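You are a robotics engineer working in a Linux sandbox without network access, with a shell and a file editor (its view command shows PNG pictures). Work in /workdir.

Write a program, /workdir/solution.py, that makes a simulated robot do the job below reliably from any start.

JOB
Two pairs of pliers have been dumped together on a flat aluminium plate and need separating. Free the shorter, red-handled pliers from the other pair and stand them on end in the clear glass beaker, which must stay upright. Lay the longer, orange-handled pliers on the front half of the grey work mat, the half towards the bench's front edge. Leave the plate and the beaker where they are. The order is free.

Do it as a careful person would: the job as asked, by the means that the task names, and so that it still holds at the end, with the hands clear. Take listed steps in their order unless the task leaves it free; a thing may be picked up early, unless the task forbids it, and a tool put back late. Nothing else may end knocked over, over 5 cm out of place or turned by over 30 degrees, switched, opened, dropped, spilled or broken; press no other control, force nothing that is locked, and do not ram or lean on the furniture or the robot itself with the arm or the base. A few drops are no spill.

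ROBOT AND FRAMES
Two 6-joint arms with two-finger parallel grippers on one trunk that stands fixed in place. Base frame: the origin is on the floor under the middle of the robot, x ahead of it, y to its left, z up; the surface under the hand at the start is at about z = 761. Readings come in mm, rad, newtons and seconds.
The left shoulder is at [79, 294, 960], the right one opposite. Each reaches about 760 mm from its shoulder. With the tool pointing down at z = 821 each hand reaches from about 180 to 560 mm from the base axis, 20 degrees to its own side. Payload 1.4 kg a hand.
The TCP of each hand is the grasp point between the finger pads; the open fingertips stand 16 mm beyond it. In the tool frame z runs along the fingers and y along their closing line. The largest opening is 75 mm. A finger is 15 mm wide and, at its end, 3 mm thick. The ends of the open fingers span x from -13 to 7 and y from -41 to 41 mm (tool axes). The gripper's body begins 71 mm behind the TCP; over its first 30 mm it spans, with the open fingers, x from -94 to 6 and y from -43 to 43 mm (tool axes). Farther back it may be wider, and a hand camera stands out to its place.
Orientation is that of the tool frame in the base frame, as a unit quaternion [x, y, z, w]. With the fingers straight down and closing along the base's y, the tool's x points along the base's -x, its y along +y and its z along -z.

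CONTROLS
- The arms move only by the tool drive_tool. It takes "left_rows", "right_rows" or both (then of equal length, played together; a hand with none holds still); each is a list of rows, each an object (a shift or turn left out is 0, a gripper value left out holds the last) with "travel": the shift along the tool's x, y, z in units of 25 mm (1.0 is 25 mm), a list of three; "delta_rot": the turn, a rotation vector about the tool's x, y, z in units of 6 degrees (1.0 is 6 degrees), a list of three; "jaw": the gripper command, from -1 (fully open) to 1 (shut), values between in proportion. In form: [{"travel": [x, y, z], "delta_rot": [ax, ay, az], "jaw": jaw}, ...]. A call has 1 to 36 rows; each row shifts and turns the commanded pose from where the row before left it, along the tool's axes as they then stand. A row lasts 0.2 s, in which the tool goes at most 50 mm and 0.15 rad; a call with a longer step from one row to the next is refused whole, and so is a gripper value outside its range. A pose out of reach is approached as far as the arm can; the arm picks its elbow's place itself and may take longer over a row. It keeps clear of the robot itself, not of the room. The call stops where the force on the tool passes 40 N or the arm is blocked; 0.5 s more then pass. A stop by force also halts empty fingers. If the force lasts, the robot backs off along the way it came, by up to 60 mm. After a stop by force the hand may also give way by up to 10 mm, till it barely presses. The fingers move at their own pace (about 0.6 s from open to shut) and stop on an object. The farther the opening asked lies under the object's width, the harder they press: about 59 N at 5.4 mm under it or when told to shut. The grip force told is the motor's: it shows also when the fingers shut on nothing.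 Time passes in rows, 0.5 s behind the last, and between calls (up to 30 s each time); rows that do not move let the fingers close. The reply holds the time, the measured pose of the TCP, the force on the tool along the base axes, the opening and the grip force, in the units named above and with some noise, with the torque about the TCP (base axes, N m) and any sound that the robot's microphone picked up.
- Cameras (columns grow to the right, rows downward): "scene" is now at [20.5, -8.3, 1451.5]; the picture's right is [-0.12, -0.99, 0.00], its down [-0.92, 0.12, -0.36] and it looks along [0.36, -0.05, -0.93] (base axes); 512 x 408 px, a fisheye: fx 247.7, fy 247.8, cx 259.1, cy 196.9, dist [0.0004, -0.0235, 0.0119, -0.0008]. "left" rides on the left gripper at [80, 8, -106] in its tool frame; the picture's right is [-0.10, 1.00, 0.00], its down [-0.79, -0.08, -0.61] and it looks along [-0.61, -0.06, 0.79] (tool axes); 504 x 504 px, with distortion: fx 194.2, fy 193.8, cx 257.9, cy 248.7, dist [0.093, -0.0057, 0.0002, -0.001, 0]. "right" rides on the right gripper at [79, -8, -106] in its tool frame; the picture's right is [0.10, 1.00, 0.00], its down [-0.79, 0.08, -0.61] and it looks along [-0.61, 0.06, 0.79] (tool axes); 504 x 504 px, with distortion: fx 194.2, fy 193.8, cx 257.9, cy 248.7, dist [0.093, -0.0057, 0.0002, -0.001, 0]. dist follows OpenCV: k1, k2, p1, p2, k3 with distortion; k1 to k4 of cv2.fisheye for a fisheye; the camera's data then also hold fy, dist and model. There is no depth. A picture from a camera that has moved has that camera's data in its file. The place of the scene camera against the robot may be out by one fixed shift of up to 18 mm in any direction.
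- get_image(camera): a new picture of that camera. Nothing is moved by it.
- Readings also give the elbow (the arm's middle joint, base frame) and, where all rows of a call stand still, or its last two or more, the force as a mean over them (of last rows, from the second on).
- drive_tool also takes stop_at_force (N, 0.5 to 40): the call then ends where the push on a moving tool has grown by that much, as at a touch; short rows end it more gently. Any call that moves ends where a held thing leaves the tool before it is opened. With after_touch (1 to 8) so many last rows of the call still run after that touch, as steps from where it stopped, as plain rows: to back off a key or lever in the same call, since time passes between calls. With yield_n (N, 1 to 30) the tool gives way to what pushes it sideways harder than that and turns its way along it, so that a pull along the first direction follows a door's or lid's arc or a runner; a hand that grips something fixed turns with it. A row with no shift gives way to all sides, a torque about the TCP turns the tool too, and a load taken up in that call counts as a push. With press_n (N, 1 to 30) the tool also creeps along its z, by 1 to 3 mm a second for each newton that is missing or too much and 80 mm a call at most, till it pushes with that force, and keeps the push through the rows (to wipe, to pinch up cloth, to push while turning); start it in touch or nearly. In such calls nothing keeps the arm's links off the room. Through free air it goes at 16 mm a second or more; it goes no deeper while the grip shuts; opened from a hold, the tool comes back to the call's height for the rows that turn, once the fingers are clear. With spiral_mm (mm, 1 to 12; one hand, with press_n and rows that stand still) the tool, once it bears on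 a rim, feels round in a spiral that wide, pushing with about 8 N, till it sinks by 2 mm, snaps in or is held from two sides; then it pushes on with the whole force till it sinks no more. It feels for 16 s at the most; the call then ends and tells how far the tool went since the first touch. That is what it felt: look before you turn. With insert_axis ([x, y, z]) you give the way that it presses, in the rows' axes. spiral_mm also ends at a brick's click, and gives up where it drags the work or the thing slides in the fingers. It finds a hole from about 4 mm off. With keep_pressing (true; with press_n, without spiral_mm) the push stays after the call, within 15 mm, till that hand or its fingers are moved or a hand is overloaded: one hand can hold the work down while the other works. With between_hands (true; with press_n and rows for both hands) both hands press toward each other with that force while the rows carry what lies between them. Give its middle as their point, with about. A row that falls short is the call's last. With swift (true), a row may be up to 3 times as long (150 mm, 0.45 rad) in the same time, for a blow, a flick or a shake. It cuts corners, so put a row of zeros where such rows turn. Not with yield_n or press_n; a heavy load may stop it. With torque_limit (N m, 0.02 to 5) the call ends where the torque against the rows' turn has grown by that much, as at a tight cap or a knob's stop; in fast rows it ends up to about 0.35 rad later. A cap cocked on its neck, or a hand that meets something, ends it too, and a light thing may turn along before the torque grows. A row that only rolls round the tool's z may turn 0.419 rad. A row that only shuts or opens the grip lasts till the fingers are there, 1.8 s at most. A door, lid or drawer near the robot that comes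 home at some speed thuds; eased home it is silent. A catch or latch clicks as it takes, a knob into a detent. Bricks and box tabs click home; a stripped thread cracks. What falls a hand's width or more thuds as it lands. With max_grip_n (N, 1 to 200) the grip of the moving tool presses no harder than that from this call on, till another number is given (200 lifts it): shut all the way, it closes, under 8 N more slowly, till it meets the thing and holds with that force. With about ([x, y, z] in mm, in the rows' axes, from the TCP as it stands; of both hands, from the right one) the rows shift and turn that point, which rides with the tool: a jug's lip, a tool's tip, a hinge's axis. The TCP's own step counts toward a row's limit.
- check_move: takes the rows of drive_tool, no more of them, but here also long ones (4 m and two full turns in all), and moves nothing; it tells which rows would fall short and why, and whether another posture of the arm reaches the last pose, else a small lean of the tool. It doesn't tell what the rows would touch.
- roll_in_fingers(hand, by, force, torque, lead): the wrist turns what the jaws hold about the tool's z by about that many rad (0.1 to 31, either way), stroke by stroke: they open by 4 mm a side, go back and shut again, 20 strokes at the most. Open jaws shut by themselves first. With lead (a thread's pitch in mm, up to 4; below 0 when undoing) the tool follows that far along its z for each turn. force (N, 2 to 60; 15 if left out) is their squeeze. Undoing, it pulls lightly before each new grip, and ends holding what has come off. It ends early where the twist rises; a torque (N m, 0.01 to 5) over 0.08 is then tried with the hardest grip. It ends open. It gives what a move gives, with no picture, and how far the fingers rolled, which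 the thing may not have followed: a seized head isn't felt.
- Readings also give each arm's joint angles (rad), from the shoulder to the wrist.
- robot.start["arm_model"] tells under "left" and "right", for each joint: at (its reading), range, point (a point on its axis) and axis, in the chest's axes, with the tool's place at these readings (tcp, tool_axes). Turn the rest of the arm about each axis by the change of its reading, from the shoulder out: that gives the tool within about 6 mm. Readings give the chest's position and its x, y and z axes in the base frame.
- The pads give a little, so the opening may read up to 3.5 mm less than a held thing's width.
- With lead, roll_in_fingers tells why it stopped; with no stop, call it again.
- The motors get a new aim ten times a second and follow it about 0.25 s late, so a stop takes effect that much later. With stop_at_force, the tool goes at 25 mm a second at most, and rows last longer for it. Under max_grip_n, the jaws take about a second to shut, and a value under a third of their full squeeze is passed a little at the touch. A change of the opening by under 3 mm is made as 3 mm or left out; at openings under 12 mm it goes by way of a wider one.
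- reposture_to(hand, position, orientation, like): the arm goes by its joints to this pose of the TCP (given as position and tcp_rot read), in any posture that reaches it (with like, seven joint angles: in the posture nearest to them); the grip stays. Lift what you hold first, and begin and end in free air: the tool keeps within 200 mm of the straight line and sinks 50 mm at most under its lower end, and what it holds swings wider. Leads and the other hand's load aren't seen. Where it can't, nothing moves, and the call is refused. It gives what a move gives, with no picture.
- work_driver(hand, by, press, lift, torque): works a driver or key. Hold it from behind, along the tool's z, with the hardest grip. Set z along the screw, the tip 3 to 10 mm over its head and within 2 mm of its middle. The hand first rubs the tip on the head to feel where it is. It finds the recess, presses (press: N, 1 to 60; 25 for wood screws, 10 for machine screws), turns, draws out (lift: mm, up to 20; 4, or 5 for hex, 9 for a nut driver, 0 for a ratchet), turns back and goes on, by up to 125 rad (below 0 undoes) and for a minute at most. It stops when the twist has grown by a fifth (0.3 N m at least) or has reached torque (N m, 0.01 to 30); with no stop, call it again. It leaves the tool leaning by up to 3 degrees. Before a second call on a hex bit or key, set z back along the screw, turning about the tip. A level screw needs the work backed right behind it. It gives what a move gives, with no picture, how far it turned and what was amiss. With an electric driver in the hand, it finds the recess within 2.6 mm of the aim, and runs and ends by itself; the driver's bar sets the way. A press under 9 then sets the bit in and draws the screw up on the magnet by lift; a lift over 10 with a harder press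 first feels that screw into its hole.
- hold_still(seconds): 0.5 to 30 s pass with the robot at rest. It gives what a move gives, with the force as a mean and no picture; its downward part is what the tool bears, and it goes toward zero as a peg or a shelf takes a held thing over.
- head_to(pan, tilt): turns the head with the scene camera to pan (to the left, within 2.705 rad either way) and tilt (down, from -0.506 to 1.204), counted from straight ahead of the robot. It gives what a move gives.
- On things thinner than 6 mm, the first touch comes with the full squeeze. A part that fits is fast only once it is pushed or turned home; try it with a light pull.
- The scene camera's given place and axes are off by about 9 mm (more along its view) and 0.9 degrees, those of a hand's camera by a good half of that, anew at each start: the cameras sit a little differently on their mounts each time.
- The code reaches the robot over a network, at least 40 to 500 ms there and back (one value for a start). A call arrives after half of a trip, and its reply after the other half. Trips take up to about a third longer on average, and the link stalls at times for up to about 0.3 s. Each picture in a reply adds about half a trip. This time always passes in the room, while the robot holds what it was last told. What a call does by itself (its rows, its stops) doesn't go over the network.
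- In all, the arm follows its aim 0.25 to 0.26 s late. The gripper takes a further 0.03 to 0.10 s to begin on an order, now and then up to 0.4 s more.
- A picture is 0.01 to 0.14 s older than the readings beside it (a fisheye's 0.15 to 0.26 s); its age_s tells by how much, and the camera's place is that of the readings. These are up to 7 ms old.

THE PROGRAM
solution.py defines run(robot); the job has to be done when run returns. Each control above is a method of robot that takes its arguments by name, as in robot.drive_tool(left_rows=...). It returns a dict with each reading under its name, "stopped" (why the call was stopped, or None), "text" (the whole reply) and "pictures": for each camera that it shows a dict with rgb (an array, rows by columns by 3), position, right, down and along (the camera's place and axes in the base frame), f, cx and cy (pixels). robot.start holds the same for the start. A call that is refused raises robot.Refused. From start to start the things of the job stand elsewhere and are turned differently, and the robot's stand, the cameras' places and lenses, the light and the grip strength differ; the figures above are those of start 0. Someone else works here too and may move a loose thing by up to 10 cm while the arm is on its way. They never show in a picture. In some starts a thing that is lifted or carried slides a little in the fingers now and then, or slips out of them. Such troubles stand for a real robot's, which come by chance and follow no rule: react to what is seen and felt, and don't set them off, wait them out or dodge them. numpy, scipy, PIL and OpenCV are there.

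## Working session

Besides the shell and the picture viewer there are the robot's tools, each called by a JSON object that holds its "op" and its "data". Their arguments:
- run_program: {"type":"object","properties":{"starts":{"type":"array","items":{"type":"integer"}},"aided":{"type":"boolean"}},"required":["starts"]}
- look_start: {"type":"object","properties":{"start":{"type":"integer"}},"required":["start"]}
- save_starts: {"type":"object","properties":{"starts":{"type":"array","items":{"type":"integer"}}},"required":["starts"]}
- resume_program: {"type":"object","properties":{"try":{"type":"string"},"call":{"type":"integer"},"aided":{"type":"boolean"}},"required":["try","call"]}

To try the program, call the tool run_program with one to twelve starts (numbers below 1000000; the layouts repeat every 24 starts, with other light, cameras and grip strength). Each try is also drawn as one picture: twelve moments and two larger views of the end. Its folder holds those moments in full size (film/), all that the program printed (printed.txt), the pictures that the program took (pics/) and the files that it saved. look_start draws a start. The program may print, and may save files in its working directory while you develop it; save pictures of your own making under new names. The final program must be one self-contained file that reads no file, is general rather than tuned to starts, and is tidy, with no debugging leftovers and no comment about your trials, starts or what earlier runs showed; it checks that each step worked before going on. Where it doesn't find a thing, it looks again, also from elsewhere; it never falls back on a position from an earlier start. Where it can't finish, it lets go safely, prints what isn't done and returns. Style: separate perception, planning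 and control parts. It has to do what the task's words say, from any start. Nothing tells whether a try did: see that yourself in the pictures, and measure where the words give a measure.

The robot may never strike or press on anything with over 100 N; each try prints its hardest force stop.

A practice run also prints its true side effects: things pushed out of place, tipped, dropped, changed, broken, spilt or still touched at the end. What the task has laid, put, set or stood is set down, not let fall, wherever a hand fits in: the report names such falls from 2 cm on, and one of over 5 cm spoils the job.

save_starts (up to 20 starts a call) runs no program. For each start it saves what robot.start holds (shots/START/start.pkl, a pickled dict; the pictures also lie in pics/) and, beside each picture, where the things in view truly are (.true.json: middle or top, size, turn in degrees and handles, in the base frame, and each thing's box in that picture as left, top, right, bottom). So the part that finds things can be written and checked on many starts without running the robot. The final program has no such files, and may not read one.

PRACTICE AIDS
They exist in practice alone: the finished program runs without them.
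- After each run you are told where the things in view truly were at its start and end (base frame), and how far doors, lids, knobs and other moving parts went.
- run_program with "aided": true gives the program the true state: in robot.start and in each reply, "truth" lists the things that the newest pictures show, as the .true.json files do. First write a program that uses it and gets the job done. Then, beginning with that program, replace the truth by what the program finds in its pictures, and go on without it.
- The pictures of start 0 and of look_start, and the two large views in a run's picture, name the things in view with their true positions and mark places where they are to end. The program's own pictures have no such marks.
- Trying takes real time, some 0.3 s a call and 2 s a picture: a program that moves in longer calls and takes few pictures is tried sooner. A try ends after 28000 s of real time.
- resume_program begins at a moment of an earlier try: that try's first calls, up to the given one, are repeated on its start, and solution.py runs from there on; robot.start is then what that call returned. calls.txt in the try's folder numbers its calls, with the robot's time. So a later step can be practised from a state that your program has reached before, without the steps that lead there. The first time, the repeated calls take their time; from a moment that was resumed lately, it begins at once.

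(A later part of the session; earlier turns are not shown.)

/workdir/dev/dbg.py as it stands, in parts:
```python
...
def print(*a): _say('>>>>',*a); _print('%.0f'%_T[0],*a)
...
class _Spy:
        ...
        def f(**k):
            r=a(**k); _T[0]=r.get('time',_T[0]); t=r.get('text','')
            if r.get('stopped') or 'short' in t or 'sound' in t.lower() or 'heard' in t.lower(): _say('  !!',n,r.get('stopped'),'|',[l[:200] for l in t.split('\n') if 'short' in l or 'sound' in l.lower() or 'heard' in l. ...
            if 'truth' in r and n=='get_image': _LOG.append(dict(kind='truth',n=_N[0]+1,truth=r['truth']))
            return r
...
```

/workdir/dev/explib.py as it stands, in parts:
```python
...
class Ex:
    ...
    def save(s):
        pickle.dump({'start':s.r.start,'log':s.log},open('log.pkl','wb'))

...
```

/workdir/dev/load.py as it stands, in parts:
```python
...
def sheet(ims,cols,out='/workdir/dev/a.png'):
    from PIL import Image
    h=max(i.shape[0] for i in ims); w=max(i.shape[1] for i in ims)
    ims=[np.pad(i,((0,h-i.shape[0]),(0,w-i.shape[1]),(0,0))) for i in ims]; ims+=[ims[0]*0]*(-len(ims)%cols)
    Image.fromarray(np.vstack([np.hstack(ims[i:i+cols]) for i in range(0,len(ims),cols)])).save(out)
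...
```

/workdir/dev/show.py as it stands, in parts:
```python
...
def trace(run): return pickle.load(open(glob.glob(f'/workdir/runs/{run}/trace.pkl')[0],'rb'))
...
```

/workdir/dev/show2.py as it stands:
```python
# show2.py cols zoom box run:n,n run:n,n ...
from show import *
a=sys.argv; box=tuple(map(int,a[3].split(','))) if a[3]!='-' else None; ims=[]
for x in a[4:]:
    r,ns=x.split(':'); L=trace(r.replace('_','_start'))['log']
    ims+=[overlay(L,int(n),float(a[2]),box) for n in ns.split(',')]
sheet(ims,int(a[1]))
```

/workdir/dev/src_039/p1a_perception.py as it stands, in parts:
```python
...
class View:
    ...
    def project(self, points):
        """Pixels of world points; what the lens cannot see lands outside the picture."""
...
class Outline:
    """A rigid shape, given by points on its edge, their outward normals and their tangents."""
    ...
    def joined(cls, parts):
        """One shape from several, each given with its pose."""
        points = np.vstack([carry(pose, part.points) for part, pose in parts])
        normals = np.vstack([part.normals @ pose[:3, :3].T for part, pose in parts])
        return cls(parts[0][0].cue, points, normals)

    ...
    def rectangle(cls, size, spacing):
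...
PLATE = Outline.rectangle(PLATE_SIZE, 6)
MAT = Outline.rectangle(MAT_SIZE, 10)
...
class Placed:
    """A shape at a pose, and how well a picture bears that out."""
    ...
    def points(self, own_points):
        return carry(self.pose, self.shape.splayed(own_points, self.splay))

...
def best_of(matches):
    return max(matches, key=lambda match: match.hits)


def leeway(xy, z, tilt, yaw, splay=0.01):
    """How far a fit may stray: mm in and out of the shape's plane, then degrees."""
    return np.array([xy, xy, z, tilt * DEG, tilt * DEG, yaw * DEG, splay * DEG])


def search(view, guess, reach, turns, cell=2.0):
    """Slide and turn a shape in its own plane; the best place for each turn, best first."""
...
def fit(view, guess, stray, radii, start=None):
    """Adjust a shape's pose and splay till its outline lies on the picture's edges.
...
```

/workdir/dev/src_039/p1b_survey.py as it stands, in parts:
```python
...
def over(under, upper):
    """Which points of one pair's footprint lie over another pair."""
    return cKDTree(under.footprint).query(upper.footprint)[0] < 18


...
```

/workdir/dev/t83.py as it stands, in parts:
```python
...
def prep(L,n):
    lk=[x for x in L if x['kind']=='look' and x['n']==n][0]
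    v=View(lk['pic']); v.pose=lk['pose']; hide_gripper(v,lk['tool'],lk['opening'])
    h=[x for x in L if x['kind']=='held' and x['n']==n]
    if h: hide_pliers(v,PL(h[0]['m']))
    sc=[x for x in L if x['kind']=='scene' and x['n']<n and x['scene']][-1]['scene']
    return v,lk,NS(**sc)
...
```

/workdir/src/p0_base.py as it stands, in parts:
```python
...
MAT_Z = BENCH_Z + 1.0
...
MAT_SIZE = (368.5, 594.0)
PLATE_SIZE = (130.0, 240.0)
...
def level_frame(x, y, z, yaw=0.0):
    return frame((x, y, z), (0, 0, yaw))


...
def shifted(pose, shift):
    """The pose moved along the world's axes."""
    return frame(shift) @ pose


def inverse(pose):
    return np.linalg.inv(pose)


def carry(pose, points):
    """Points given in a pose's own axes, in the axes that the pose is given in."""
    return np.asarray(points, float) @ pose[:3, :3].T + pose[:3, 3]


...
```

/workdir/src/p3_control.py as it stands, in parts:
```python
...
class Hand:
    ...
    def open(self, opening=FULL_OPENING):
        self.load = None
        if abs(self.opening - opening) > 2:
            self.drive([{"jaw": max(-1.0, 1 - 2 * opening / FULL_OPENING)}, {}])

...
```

```bash
cd /workdir/dev; python3 show2.py 3 0.85 - 040_86:24,25,26,27,28; python3 - <<'E'
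from PIL import Image
import numpy as np
a=Image.open('/workdir/dev/a.png'); f=Image.open('/workdir/runs/040_start86/film.png'); print(a.size,f.size)
c=f.crop((200,680,420,860)).resize((428,350),Image.LANCZOS); a.paste(c,(a.size[0]*2//3,a.size[1]//2)); a.save('/workdir/dev/a.png')
E
```

```text
(1305, 856) (1280, 1000)
```

View /workdir/dev/a.png

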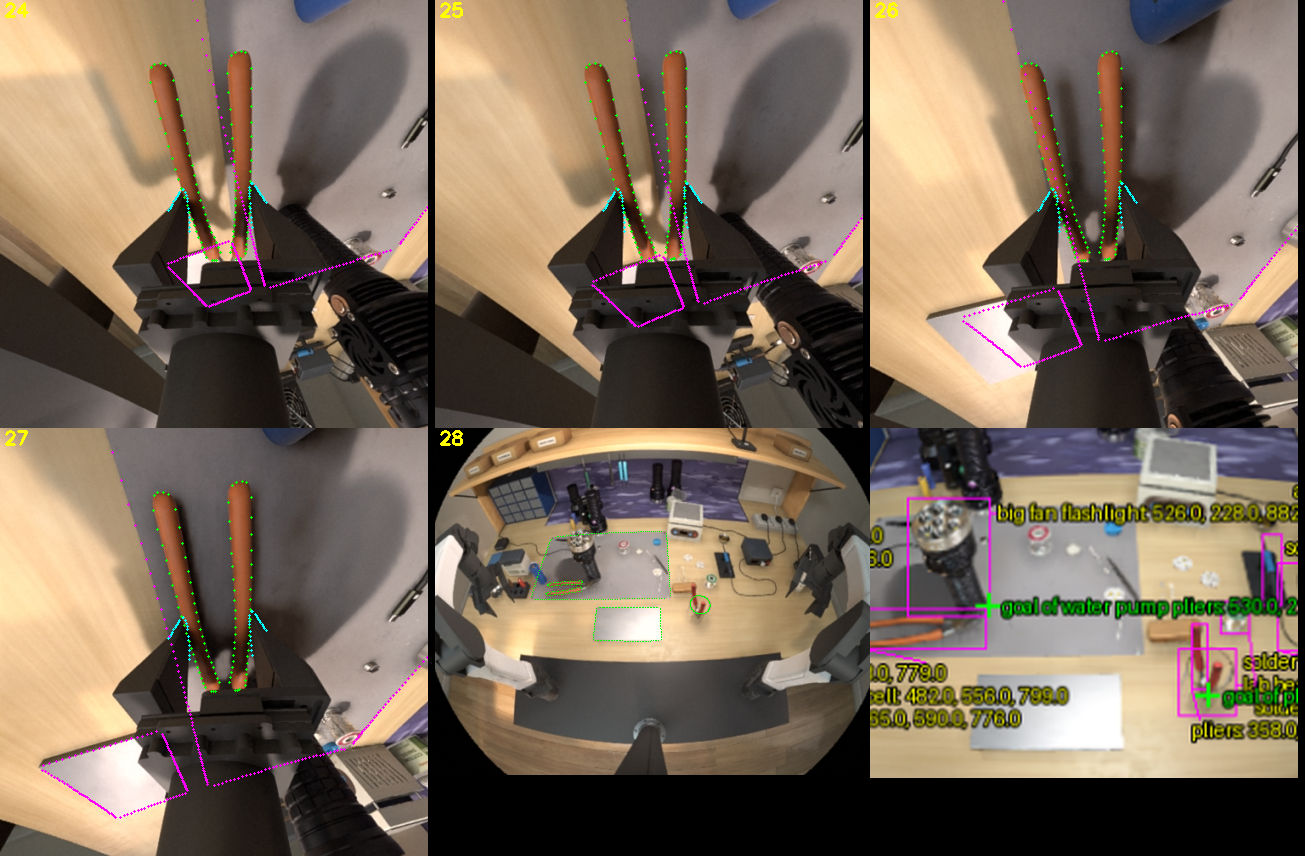

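```bash
cd /workdir/dev; python3 show2.py 2 1.6 110,0,504,400 040_86:24,25; cat > lays.py <<'E'
import glob,re,numpy as np
rows=[]
for f in sorted(glob.glob('/workdir/runs/0[2-4]*_start*/trace.txt')):
    run=f.split('/')[-2]
    if run[:3] not in('021','022','031','032','035','039','040'): continue
    L=[re.sub(r'\s+',' ',l) for l in open(f)]
    i=0
    while i<len(L):
        if ' LAY ' in L[i] and 'array' in L[i]:
            j=i+1; lefts=[]; ties=[]; fails=0
            while j<len(L) and 'touch' not in L[j] and '>>>>' not in L[j]:
                if 'move to' in L[j]: lefts.append(np.array(re.search(r'left \[(.*?)\]',L[j])[1].split(),float))
                if ' tie ' in L[j]: ties.append(np.array(re.search(r'd \[(.*?)\]',L[j])[1].split(),float))
                if 'ground FAILED' in L[j]: fails+=1
                j+=1
            last=[l for l in L[j:j+4] if ' tie ' in l]
            fin=np.array(re.search(r'd \[(.*?)\]',last[0])[1].split(),float) if last else np.zeros(3)
            x=float(re.search(r'array\(\[\s*([-\d.]+)',L[i])[1])
            if len(lefts)==3: rows.append((run,L[i].split()[2],x,np.linalg.norm(lefts[1][:2]),np.linalg.norm(lefts[2][:2]),[int(np.linalg.norm(t)) for t in ties],fails,np.linalg.norm(fin)))
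        i+=1
print(len(rows),np.percentile([r[3] for r in rows],[50,90,95,100]),np.percentile([r[7] for r in rows],[50,90,95,100]),'fails',sum(r[6]>0 for r in rows))
for r in rows:
    if r[3]>4.5 or r[4]>4.5 or r[7]>7 or r[6] or max(r[5][1:],default=0)>10: print(r[0],r[1],r[2],'%.0f %.0f'%r[3:5],r[5],r[6],'%.0f'%r[7])
E
python3 lays.py
```

```text
96 [ 1.22879362  2.11012806  2.39151943 11.40701539] [ 1.39104161  4.59867544  6.34104781 12.4739729 ] fails 6
022_start37 0.83 549.8 0 0 [6, 2, 11] 0 7
022_start38 0.71 489.5 1 2 [5, 3, 12] 0 6
031_start48 0.67 457.4 1 1 [23] 2 11
031_start50 0.94 469.6 1 0 [8, 1, 13] 0 2
031_start51 0.85 493.1 0 0 [2, 3, 12] 0 3
031_start53 0.85 506.2 1 1 [17, 2, 11] 0 0
031_start55 0.75 499.1 1 1 [3, 2, 14] 0 1
032_start63 0.81 359.6 0 1 [4, 0] 1 0
032_start65 0.83 512.9 1 1 [16, 3, 14] 0 5
032_start69 1.02 336.0 1 1 [] 3 0
035_start30 0.64 530.6 2 1 [4, 2, 10] 0 8
035_start60 0.83 577.2 2 2 [7, 14, 3] 0 0
039_start55 0.75 499.1 0 1 [3, 1, 15] 0 0
039_start79 0.63 491.6 0 1 [5, 1, 11] 0 1
040_start86 0.83 459.3 11 9 [21, 3] 1 12
040_start89 0.58 515.0 2 2 [18, 0, 13] 0 5
040_start91 1.02 312.5 2 1 [] 3 0
040_start93 1.02 308.0 1 1 [6] 2 0
```

View /workdir/dev/a.png

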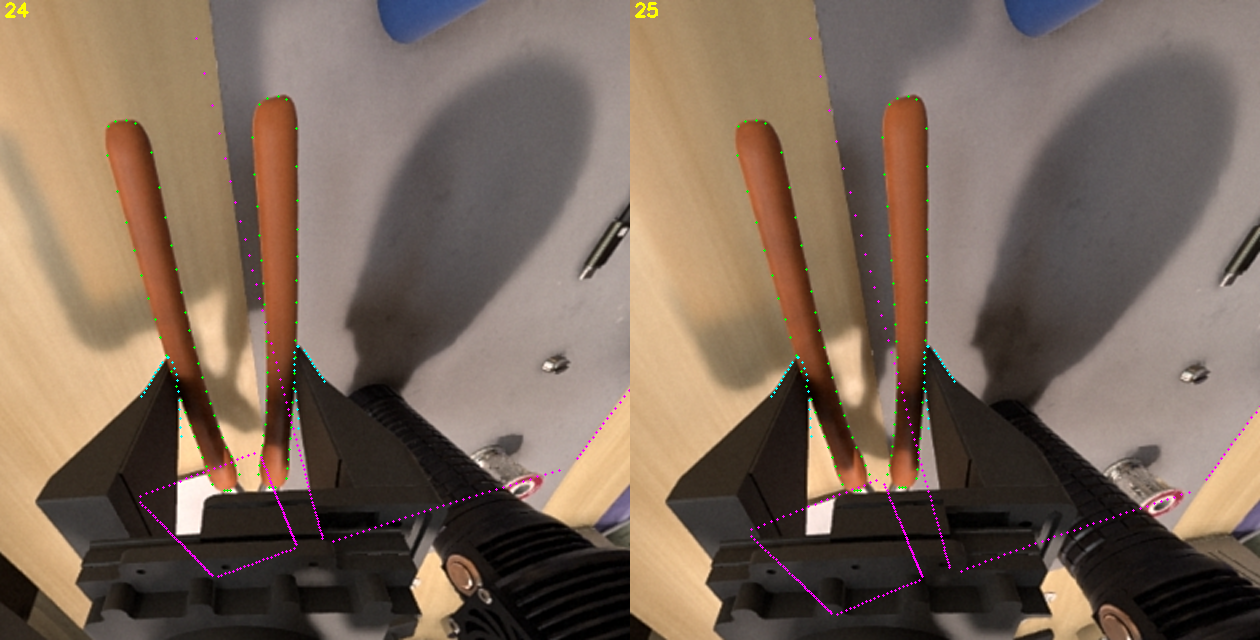

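```bash
cd /workdir
cp -r src dev/src_040; cat dev/t83.py; cat dev/ed.py; cat dev/fake.py
```

```text
from show import *
import os
from multiprocessing import Pool
from types import SimpleNamespace as NS
def prep(L,n):
    lk=[x for x in L if x['kind']=='look' and x['n']==n][0]
    v=View(lk['pic']); v.pose=lk['pose']; hide_gripper(v,lk['tool'],lk['opening'])
    h=[x for x in L if x['kind']=='held' and x['n']==n]
    if h: hide_pliers(v,PL(h[0]['m']))
    sc=[x for x in L if x['kind']=='scene' and x['n']<n and x['scene']][-1]['scene']
    return v,lk,NS(**sc)
def one(d):
    L=trace(d)['log']; out=[]
    T=open(f'/workdir/runs/{d}/trace.txt').read().split('\n'); k=0; later=set()
    for l in T:
        if ' sweep ' in l: k=0
        if k and (' ground ' in l): later.add(int(l.split()[1][1:]))
        if ' tie d' in l: k+=1
    for n in sorted(later):
        v,lk,sc=prep(L,n); spot=level_frame(*lk['tool'][:2,3],MAT_Z)
        parts=[(s,inverse(spot)@p) for s,p in((MAT,sc.mat),(PLATE,sc.plate)) if p is not None]
        g=Placed(Outline.joined(parts),spot)
        ms=[fit(v,g,leeway(6,6,3,3),(f,10,5,3,2)) for f in(10,18,28)]
        ms.append(fit(v,g,leeway(4,4,1.5,1.5),(10,10,5,3,2)))
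        out.append((d,n,[(m.hits,m.visible,(spot@inverse(m.pose)@lk['tool'])[:3,3]-lk['tool'][:3,3]) for m in ms]))
    return out
if __name__=='__main__':
    runs=[os.path.basename(d) for d in sorted(glob.glob('/workdir/runs/03[125]_start*')+glob.glob('/workdir/runs/02[29]_start*'))]
    R=sum(Pool(2).map(one,runs),[]); pickle.dump(R,open('t83.pkl','wb')); print(len(R))
    for d,n,ms in R:
        b=max(ms[:3],key=lambda m:m[0])
        if np.linalg.norm(b[2]-ms[0][2])>3 or np.linalg.norm(b[2])>12: print(d,n,'best',*b,'| 10px',*ms[0],'| tight',*ms[3])
def sub(path, old, new):
    s=open(path).read(); assert s.count(old)==1,(path,s.count(old),old); open(path,'w').write(s.replace(old,new))
def between(path, start, end, new):
    s=open(path).read(); i=s.index(start); j=s.index(end,i) if end else len(s); open(path,'w').write(s[:i]+new+s[j:])
from show import *
from types import SimpleNamespace as NS
def setup(run,n=None):
    T=trace(run); L=T['log']; E=[e for e in L if e['kind']=='scene']; e=E[0] if n is None else [e for e in E if e['n']==n][0]
    sc=read_scene(View(e['pic'])); hands=[Hand(NS(start=T['start']),s) for s in('left','right')]
    offs=[x['offset'] for x in L if x['kind']=='tie']
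    for h in hands: h.offset=offs[0]
    return sc,hands
def gstr(r): return r and ('%.2f'%r.rating,r.hand.side,r.attempt.kind,round(carry(r.pose,FINGER_END)[:,0].mean()),int(np.sign(r.pose[0,0])),round(np.degrees(np.arcsin(r.pose[2,0]))),float(round(r.pose[1,3],1)),round(r.opening))
```

```bash
cd /workdir/dev; cat > t91.py <<'E'
from t83 import *
MAT3=Outline.rectangle(MAT_SIZE,2.5); PL3=Outline.rectangle(PLATE_SIZE,2.5)
def even(view,shape,pose,step):
    px=view.project(carry(pose,shape.points))
    along=np.r_[0,np.cumsum(np.linalg.norm(np.diff(px,axis=0),axis=1))]
    keep=np.unique(along//step,return_index=True)[1]
    return Outline(shape.cue,shape.points[keep],shape.normals[keep])
def new(view,scene,spot,wide,step=7):
    parts=[(even(view,s,p,step),inverse(spot)@p) for s,p in((MAT3,scene.mat),(PL3,scene.plate)) if p is not None]
    g=Placed(Outline.joined(parts),spot)
    ms=[fit(view,g,leeway(6,6,3,3),(f,10,5,3,2)) for f in((10,18,28) if wide else (10,))]
    if wide: ms+=[fit(view,g,leeway(6,6,3,3),(14,10,5,3,2),shifted(spot,s)) for s in((14,0,0),(-14,0,0),(0,14,0),(0,-14,0))]
    return ms
def old(view,scene,spot,wide):
    parts=[(s,inverse(spot)@p) for s,p in((MAT,scene.mat),(PLATE,scene.plate)) if p is not None]
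    g=Placed(Outline.joined(parts),spot)
    return best_of([fit(view,g,leeway(6,6,3,3),(f,10,5,3,2)) for f in((10,18,28) if wide else (10,))])
def cases(d):
    T=open(f'/workdir/runs/{d}/trace.txt').read().split('\n'); k=0; C=[]
    for l in T:
        if ' sweep ' in l: k=0
        if ' ground ' in l: C.append((int(l.split()[1][1:]),k==0))
        if ' tie d' in l: k+=1
    return C
def one(d):
    L=trace(d)['log']; out=[]
    for n,wide in cases(d):
        v,lk,sc=prep(L,n); spot=level_frame(*lk['tool'][:2,3],MAT_Z)
        f=lambda m:(m.hits,m.visible,(spot@inverse(m.pose)@lk['tool'])[:3,3]-lk['tool'][:3,3],m.pose)
        out.append((d,n,wide,f(old(v,sc,spot,wide)),[f(m) for m in new(v,sc,spot,wide)]))
    return out
if __name__=='__main__':
    runs=[os.path.basename(d) for d in sorted(glob.glob('/workdir/runs/03[1259]_start*')+glob.glob('/workdir/runs/040_start*'))]
    R=sum(Pool(2).map(one,runs),[]); pickle.dump(R,open('t91.pkl','wb')); print(len(R))
    for d,n,w,o,ms in R:
        k=int(np.argmax([m[0] for m in ms])); b=ms[k]
        if np.linalg.norm(b[2]-o[2])>6 or b[0]<max(22,.5*b[1]): print(d[:3]+d[9:],n,'W' if w else '-','old',*o[:3],'new',k,*b[:3])
E
time python3 t91.py
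```

```text
562
03148 20 W old 42 118 [-9.1 -6.2  5.2] new 6 52 93 [ 4.   8.  15.4]
03148 21 W old 50 107 [-9.3  6.2  7.3] new 2 51 115 [-8.2  7.   8. ]
03265 22 - old 38 63 [-12.2  -4.4   2.8] new 0 75 93 [-9.2 -3.7 12. ]
03524 35 W old 98 98 [10.2 -1.3  7.9] new 0 73 93 [ 2.5 -0.2 15.4]
03530 23 W old 71 87 [-3.7 -4.1  3.6] new 3 85 102 [-14.4 -13.2   0.1]
03530 58 - old 71 120 [0.6 8.7 1.3] new 0 36 53 [-0.7 -0.8  0.5]
03530 91 - old 93 99 [ 23.6  -6.1 -11.7] new 0 75 88 [ 15.6 -11.5  -8.3]
03530 113 W old 75 77 [ 3.1 -2.7  2.7] new 2 68 92 [-0.8 -7.6 11.1]
03555 25 - old 75 78 [-0.2 -2.3 -1.4] new 0 82 89 [ 1.4  4.4 -2.5]
03555 39 W old 82 92 [-2.8  4.4  1.2] new 5 80 88 [ 1.3 11.2 -1. ]
04085 20 W old 51 72 [ 4.7 -8.4 -4.2] new 1 73 88 [  4.5 -12.7   3.7]
04085 21 - old 48 51 [-2.3 -8.2  2. ] new 0 29 53 [-1.6 -1.8 -1.1]
04086 25 W old 25 40 [-20.6  -1.2  -4.3] new 2 31 45 [-12.3  -4.6  -1.3]
04086 26 - old 25 29 [-2.9 -1.   0.2] new 0 19 25 [-1.1 -1.3  0.2]
04089 106 W old 54 91 [ 11.4   7.1 -12.8] new 5 77 96 [-0.3  2.8  2.5]
04091 20 - old 17 28 [2.2 1.1 0.5] new 0 17 28 [2.1 1.1 0.5]
04091 21 - old 14 27 [1.9 1.  0.5] new 0 14 26 [1.9 0.9 0.4]
04091 25 - old 12 25 [ 0.4 -0.7  0. ] new 0 7 27 [-3.1  3.8  4.1]
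04091 26 - old 10 18 [-0.6 -0.1  0.5] new 0 11 22 [-0.7  0.4  0.2]
04091 30 - old 12 21 [0.6 1.4 0.7] new 0 11 23 [0.1 1.6 0.7]
04091 31 - old 9 14 [-0.3  1.1  1. ] new 0 11 18 [0.3 1.3 0.9]
04091 32 - old 17 18 [ 0.2 -1.9 -0.8] new 0 19 21 [ 0.1 -2.1 -0.8]
04091 33 W old 1 1 [-0.2  0.  -0. ] new 0 1 2 [-0.1  0.  -0. ]
04091 34 W old 2 2 [-0.1  0.  -0. ] new 0 1 1 [-0.1  0.  -0. ]
04091 35 W old 3 3 [-0.3 -0.1  0.1] new 0 1 1 [-0.2 -0.1  0.1]
04091 36 W old 5 5 [-0.2 -0.1  0.9] new 1 3 4 [ 0.2 -0.   0.8]
04091 38 W old 0 0 [0. 0. 0.] new 0 0 0 [0. 0. 0.]
04091 39 W old 0 0 [0. 0. 0.] new 0 0 0 [0. 0. 0.]
04091 40 W old 0 0 [0. 0. 0.] new 0 0 0 [0. 0. 0.]
04091 41 W old 0 0 [0. 0. 0.] new 0 0 0 [0. 0. 0.]
04091 42 W old 0 0 [0. 0. 0.] new 0 0 0 [0. 0. 0.]
04093 33 - old 89 89 [-3.2 -5.  -1.2] new 0 74 82 [-3.7  4.8  0.3]
04093 35 - old 8 8 [0.3 0.1 0.1] new 0 11 11 [0.3 0.2 0.1]
04093 36 - old 5 5 [ 1.8 -1.1  0.6] new 0 7 6 [ 2.4 -1.4  0.7]
04093 37 - old 6 6 [ 1.4 -0.8  0.7] new 0 10 9 [ 1.9 -1.1  0.8]
04093 40 - old 0 0 [0. 0. 0.] new 0 0 0 [0. 0. 0.]
04093 41 - old 0 0 [0. 0. 0.] new 0 0 0 [0. 0. 0.]
04093 42 - old 0 0 [0. 0. 0.] new 0 0 0 [0. 0. 0.]
04093 57 W old 23 65 [-7.3 11.8 -0.3] new 0 45 60 [3.5 4.7 2.6]
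04093 78 W old 78 93 [6.2 6.9 1.9] new 0 96 110 [ 4.7 11.2  6.3]
real	1m14.956s
user	1m48.852s
sys	0m4.094s
```

```bash
cd /workdir/dev; cat > t92.py <<'E'
from t91 import *
R=pickle.load(open(sys.argv[1],'rb')); ims=[]
for x in sys.argv[2:]:
    r,n=x.split(':'); d=r.replace('_','_start'); n=int(n)
    _,_,w,o,ms=[q for q in R if q[0]==d and q[1]==n][0]; b=max(ms,key=lambda m:m[0])
    v,lk,sc=prep(trace(d)['log'],n); spot=level_frame(*lk['tool'][:2,3],MAT_Z)
    sh=Outline.joined([(s,inverse(spot)@p) for s,p in((MAT,sc.mat),(PLATE,sc.plate))]); im=v.rgb.copy()
    for m,c in((o,(255,0,255)),(b,(0,255,0))):
        for p in v.project(carry(m[3],sh.points)): cv2.circle(im,tuple(int(a) for a in np.round(p)),1,c,-1)
    cv2.putText(im,x,(4,16),0,.6,(255,255,0),2); ims.append(im[:430,20:490])
sheet(ims,3)
E
python3 t92.py t91.pkl 031_48:20 032_65:22 035_24:35 040_85:20 040_86:25 040_89:106
```

```text
(no output)
```

View /workdir/dev/a.png

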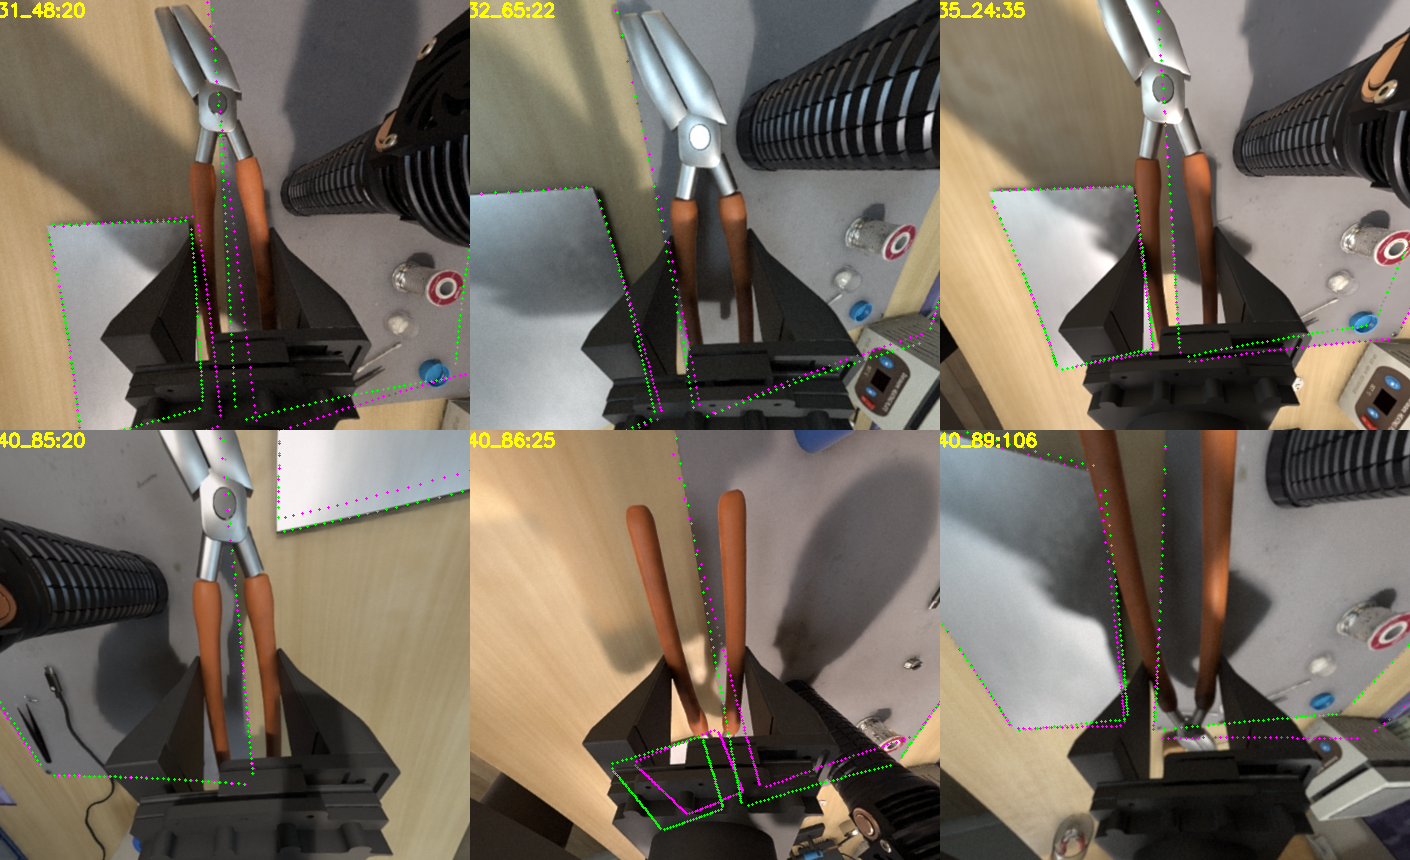

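```bash
cd /workdir/dev; sed -e 's/along=np.r_\[0,np.cumsum(np.linalg.norm(np.diff(px,axis=0),axis=1))\]/along=np.r_[0,np.cumsum(np.maximum(np.linalg.norm(np.diff(px,axis=0),axis=1),step\/4))]/; s/t91.pkl/t93.pkl/; s/ or b\[0\]<max(22,.5\*b\[1\])/ or (b[0]<max(22,.5*b[1]))!=(o[0]<max(22,.5*o[1]))/' t91.py > t93.py; time python3 t93.py
```

```text
562
03148 20 W old 42 118 [-9.1 -6.2  5.2] new 6 52 93 [ 6.1  9.5 13.5]
03156 21 W old 56 56 [ 0.4 -0.6  1.4] new 1 70 71 [-0.4  3.7 -3.8]
03263 39 - old 15 17 [0.1 2.  0.2] new 0 29 32 [-0.2  2.  -0.7]
03263 40 - old 14 15 [-0.3  1.7 -0.5] new 0 27 29 [-0.2  1.6 -0.3]
03265 22 - old 38 63 [-12.2  -4.4   2.8] new 0 78 98 [-9.  -3.6 12.1]
03269 15 W old 19 19 [ 4.2  1.7 -2.3] new 0 32 32 [ 4.   1.6 -2.5]
03269 16 W old 15 15 [ 4.2  1.2 -1.2] new 0 25 25 [ 4.1  1.2 -1.3]
03269 17 W old 17 16 [ 3.9 -0.3 -1.1] new 1 35 35 [ 4.1 -0.2 -0.8]
03269 18 W old 11 11 [1.  0.2 0.9] new 0 22 25 [1.  0.2 0.8]
03530 23 W old 71 87 [-3.7 -4.1  3.6] new 3 85 104 [-12.2 -11.1  -0.2]
03530 58 - old 71 120 [0.6 8.7 1.3] new 0 62 88 [-0.1 -1.5 -0.2]
03530 91 - old 93 99 [ 23.6  -6.1 -11.7] new 0 76 88 [ 16.2 -10.6  -7.9]
03530 113 W old 75 77 [ 3.1 -2.7  2.7] new 5 70 91 [ 1.4 -7.5  9.2]
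03555 25 - old 75 78 [-0.2 -2.3 -1.4] new 0 82 86 [ 1.8  6.1 -2.8]
04085 20 W old 51 72 [ 4.7 -8.4 -4.2] new 1 97 94 [  5.2 -14.5   4. ]
04085 21 - old 48 51 [-2.3 -8.2  2. ] new 0 36 60 [-1.  -0.  -0.1]
04085 24 W old 53 56 [-2.5 -9.7 -0.3] new 1 73 86 [-2.5  0.9 -2.6]
04086 24 W old 21 39 [-18.4   4.5  -6.8] new 5 28 52 [-1.6 12.9 -6.1]
04089 106 W old 54 91 [ 11.4   7.1 -12.8] new 5 66 103 [-0.2 -1.3  1. ]
04091 24 - old 26 33 [-0.1 -1.9  1.2] new 0 21 30 [-0.1 -1.3  0.8]
04093 33 - old 89 89 [-3.2 -5.  -1.2] new 0 73 80 [-4.5  5.7  0.2]
04093 57 W old 23 65 [-7.3 11.8 -0.3] new 6 52 77 [4.8 2.9 2.2]
04093 78 W old 78 93 [6.2 6.9 1.9] new 0 108 124 [ 4.6 11.3  6.4]
04093 83 W old 39 49 [-0.   4.8 -6.6] new 2 48 61 [ 2.2  0.2 -2. ]
real	0m56.544s
user	1m37.084s
sys	0m3.346s
```

```bash
cd /workdir; cat > solution.py <<'E'
import numpy as np
from scipy.spatial.transform import Rotation
def run(robot):
    r=robot.start
    def say(tag,r): print(tag,r['time'],r['left_position'],r['left_gripper_width'],r['left_wrist_force'],r.get('stopped'),[(t['name'],t.get('centre',t.get('top'))) for t in r.get('truth',[]) if t['name'] in('pliers','lab beaker')] if isinstance(r.get('truth'),list) else '')
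    say('start',r)
    for i in range(3):
        r=robot.hold_still(seconds=1); say('hold',r)
    robot.get_image(camera='left')
    R=Rotation.from_quat(r['left_tcp_rot']).as_matrix()
    for i in range(5):
        r=robot.drive_tool(left_rows=[{'travel':(R.T@[0,0,-4/25]).tolist()}]); say('down',r)
        if r['stopped']: break
    robot.get_image(camera='left')
E
```

```text
(no output)
```

{"op": "resume_program", "data": {"try": "040_start89", "call": 52}}

```text
start 89: the program ran to its end; ended at 76 s after 6 calls; force stops 0; side effects: beaker tipped; beaker was pushed out of place; picture: runs/041_start89/film.png
truly, at the start (base frame, mm): pliers middle [370.0, 135.0, 789.0], turned -91.0 degrees; water pump pliers middle [370.0, 129.0, 777.0], turned -90.0 degrees; grey work mat top [580.0, 265.0, 762.0], turned -90.0 degrees; lab beaker middle [347.0, -266.0, 808.0], turned -26.0 degrees; aluminium cooling plate middle [370.0, 130.0, 765.0], turned -90.0 degrees; big fan flashlight button middle [540.0, 288.0, 910.0], slid to -0.0 (shut 0.0, open 1.0); big fan flashlight middle [573.0, 278.0, 882.0], turned 73.0 degrees; nail brush middle [510.0, -85.0, 778.0], turned -85.0 degrees; solder spool middle [541.0, -196.0, 782.0], turned -60.0 degrees; cotton swab middle [545.0, 5.0, 764.0], turned -10.0 degrees; big fan flashlight tail cap middle [574.0, 278.0, 772.0], turned 73.0 degrees; cotton swab middle [592.0, -94.0, 763.0], turned 4.0 degrees; cotton swab middle [596.0, -72.0, 763.0], turned -3.0 degrees; led board middle [600.0, 15.0, 764.0], turned -90.0 degrees; fine tweezers arm middle [634.0, -4.0, 765.0], turned to -0.0 degrees (shut 0.0, open 2.0); led board middle [640.0, -170.0, 762.0], turned -10.0 degrees
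truly, at the end (base frame, mm): pliers middle [251.0, -372.0, 771.0], turned 57.0 degrees; beaker top [316.0, -282.0, 795.0], turned -31.0 degrees; grey work mat top [580.0, 265.0, 762.0], turned -90.0 degrees; lab beaker middle [292.0, -318.0, 794.0], turned -31.0 degrees; solder spool middle [541.0, -196.0, 782.0], turned -60.0 degrees; soldering iron cord middle [543.0, -400.0, 767.0]; soldering iron middle [644.0, -280.0, 807.0], turned 0.0 degrees; soldering iron stand middle [640.0, -280.0, 788.0], turned -90.0 degrees; led board middle [640.0, -170.0, 762.0], turned -10.0 degrees; solder station heat dial middle [629.0, -461.0, 795.0], turned to -120.0 degrees (shut -120.0, open 120.0); solder station power switch middle [638.0, -494.0, 794.0], turned to -12.0 degrees (shut -12.0, open 12.0); led board middle [680.0, -120.0, 762.0], turned -50.0 degrees; alcohol bottle cap middle [525.0, -635.0, 894.0], turned -80.0 degrees; led board middle [600.0, 15.0, 764.0], turned -90.0 degrees; fine tweezers arm middle [634.0, -4.0, 765.0], turned to -0.0 degrees (shut 0.0, open 2.0); solder station middle [700.0, -450.0, 795.0], turned -90.0 degrees
truly, parts that move: big fan flashlight button slides from 0 (shut) to 1 (open) mm: -0 at the start, -0 to -0 on the way, -0 at the end; fine tweezers arm turns from 0 (shut) to 2 (open) degrees: -0 at the start, -0 to -0 on the way, -0 at the end; solder station heat dial turns from -120 (shut) to 120 (open) degrees: -120 at the start, -120 to -120 on the way, -120 at the end; solder station power switch turns from -12 (shut) to 12 (open) degrees: -12 at the start, -12 to -12 on the way, -12 at the end
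start 69.2 [365.1, -244.1, 875.3] 50.6 [-3.7, 2.2, -0.3] None 
hold 70.9 [365.1, -244.1, 875.2] 50.6 [-1.3, 2.7, -0.9] None 
hold 72.5 [365.2, -244.1, 875.2] 50.6 [-1.9, 1.8, -0.7] None 
hold 74.1 [365.2, -244.1, 875.1] 50.6 [-2.3, 1.9, -0.6] None 
down 75.9 [370.9, -251.8, 881.1] 0.0 [0.4, -0.5, -0.6] stopped in row 1 (left hand): the held thing left the tool; the commanded pose is now the measured one
```

```bash
cd /workdir; cat > solution.py <<'E'
import numpy as np
from scipy.spatial.transform import Rotation
def run(robot):
    r=robot.start
    def say(tag,r): print(tag,r['left_position'],r['left_gripper_width'],r['left_wrist_force'],r['left_torque'],r.get('stopped'))
    say('start',r)
    R=Rotation.from_quat(r['left_tcp_rot']).as_matrix()
    robot.get_image(camera='left')
    for i in range(8):
        r=robot.drive_tool(left_rows=[{'travel':(R.T@[0,0,-2/25]).tolist()}]); say('down',r)
        robot.get_image(camera='left')
        if r['stopped']: break
E
```

```text
(no output)
```

{"op": "resume_program", "data": {"try": "040_start89", "call": 49}}

```text
start 89: the program ran to its end; ended at 73 s after 13 calls; force stops 0; side effects: pliers is still touched; picture: runs/042_start89/film.png
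truly, at the start (base frame, mm): pliers middle [370.0, 135.0, 789.0], turned -91.0 degrees; water pump pliers middle [370.0, 129.0, 777.0], turned -90.0 degrees; grey work mat top [580.0, 265.0, 762.0], turned -90.0 degrees; lab beaker middle [347.0, -266.0, 808.0], turned -26.0 degrees; aluminium cooling plate middle [370.0, 130.0, 765.0], turned -90.0 degrees; big fan flashlight button middle [540.0, 288.0, 910.0], slid to -0.0 (shut 0.0, open 1.0); big fan flashlight middle [573.0, 278.0, 882.0], turned 73.0 degrees; nail brush middle [510.0, -85.0, 778.0], turned -85.0 degrees; solder spool middle [541.0, -196.0, 782.0], turned -60.0 degrees; cotton swab middle [545.0, 5.0, 764.0], turned -10.0 degrees; big fan flashlight tail cap middle [574.0, 278.0, 772.0], turned 73.0 degrees; cotton swab middle [592.0, -94.0, 763.0], turned 4.0 degrees; cotton swab middle [596.0, -72.0, 763.0], turned -3.0 degrees; led board middle [600.0, 15.0, 764.0], turned -90.0 degrees; fine tweezers arm middle [634.0, -4.0, 765.0], turned to -0.0 degrees (shut 0.0, open 2.0); led board middle [640.0, -170.0, 762.0], turned -10.0 degrees
truly, at the end (base frame, mm): pliers middle [350.0, -268.0, 851.0], turned 25.0 degrees; beaker top [348.0, -267.0, 765.0], turned -25.0 degrees; grey work mat top [580.0, 265.0, 762.0], turned -90.0 degrees; lab beaker middle [346.0, -266.0, 808.0], turned -25.0 degrees; solder spool middle [541.0, -196.0, 782.0], turned -60.0 degrees; soldering iron cord middle [543.0, -400.0, 767.0]; soldering iron middle [644.0, -280.0, 807.0], turned 0.0 degrees; soldering iron stand middle [640.0, -280.0, 788.0], turned -90.0 degrees; led board middle [640.0, -170.0, 762.0], turned -10.0 degrees; solder station heat dial middle [629.0, -461.0, 795.0], turned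 to -120.0 degrees (shut -120.0, open 120.0); led board middle [680.0, -120.0, 762.0], turned -50.0 degrees; alcohol bottle cap middle [525.0, -635.0, 894.0], turned -80.0 degrees; solder station power switch middle [638.0, -494.0, 794.0], turned to -12.0 degrees (shut -12.0, open 12.0); led board middle [600.0, 15.0, 764.0], turned -90.0 degrees; fine tweezers arm middle [634.0, -4.0, 765.0], turned to -0.0 degrees (shut 0.0, open 2.0); solder station middle [700.0, -450.0, 795.0], turned -90.0 degrees
truly, parts that move: big fan flashlight button slides from 0 (shut) to 1 (open) mm: -0 at the start, -0 to -0 on the way, -0 at the end; fine tweezers arm turns from 0 (shut) to 2 (open) degrees: -0 at the start, -0 to -0 on the way, -0 at the end; solder station heat dial turns from -120 (shut) to 120 (open) degrees: -120 at the start, -120 to -120 on the way, -120 at the end; solder station power switch turns from -12 (shut) to 12 (open) degrees: -12 at the start, -12 to -12 on the way, -12 at the end
start [364.7, -243.4, 883.2] 50.6 [-6.0, 4.8, -2.2] [-0.03, 0.0, 0.03] None
down [365.0, -243.7, 883.4] 50.6 [-4.5, 4.6, -1.7] [0.02, 0.04, 0.01] None
down [364.7, -243.4, 881.1] 50.6 [-4.1, 4.9, -1.5] [0.04, 0.05, 0.02] None
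down [364.7, -243.4, 879.1] 50.6 [-2.4, 4.7, -1.4] [0.05, 0.05, 0.03] None
down [364.9, -243.8, 878.3] 50.6 [-3.3, 3.9, -0.8] [0.09, 0.08, 0.01] None
down [365.7, -244.7, 879.5] 50.6 [-1.1, 0.6, -0.8] [0.11, 0.1, 0.03] None
down [370.0, -249.1, 882.2] 12.8 [2.0, -2.7, 0.3] [-0.04, -0.05, 0.01] stopped in row 1 (left hand): the held thing left the tool; the commanded pose is now the measured one
```

```bash
cd /workdir; ls runs/042_start89/pics | grep png | tail -12; python3 - <<'E'
from PIL import Image
import glob
fs=sorted(glob.glob('/workdir/runs/042_start89/pics/*left.png'))[-9:]
fs=[fs[0],fs[2],fs[4],fs[-3],fs[-2],fs[-1]]
W=Image.new('RGB',(3*440,2*480))
for i,f in enumerate(fs): W.paste(Image.open(f).crop((150,100,370,340)).resize((440,480),Image.LANCZOS),(i%3*440,i//3*480))
W.save('/workdir/dev/a.png'); print(fs)
E
```

```text
061_left.png
063_left.png
065_left.png
068_left.png
070_left.png
072_left.png
074_left.png
['/workdir/runs/042_start89/pics/061_left.png', '/workdir/runs/042_start89/pics/065_left.png', '/workdir/runs/042_start89/pics/070_left.png', '/workdir/runs/042_start89/pics/070_left.png', '/workdir/runs/042_start89/pics/072_left.png', '/workdir/runs/042_start89/pics/074_left.png']
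```

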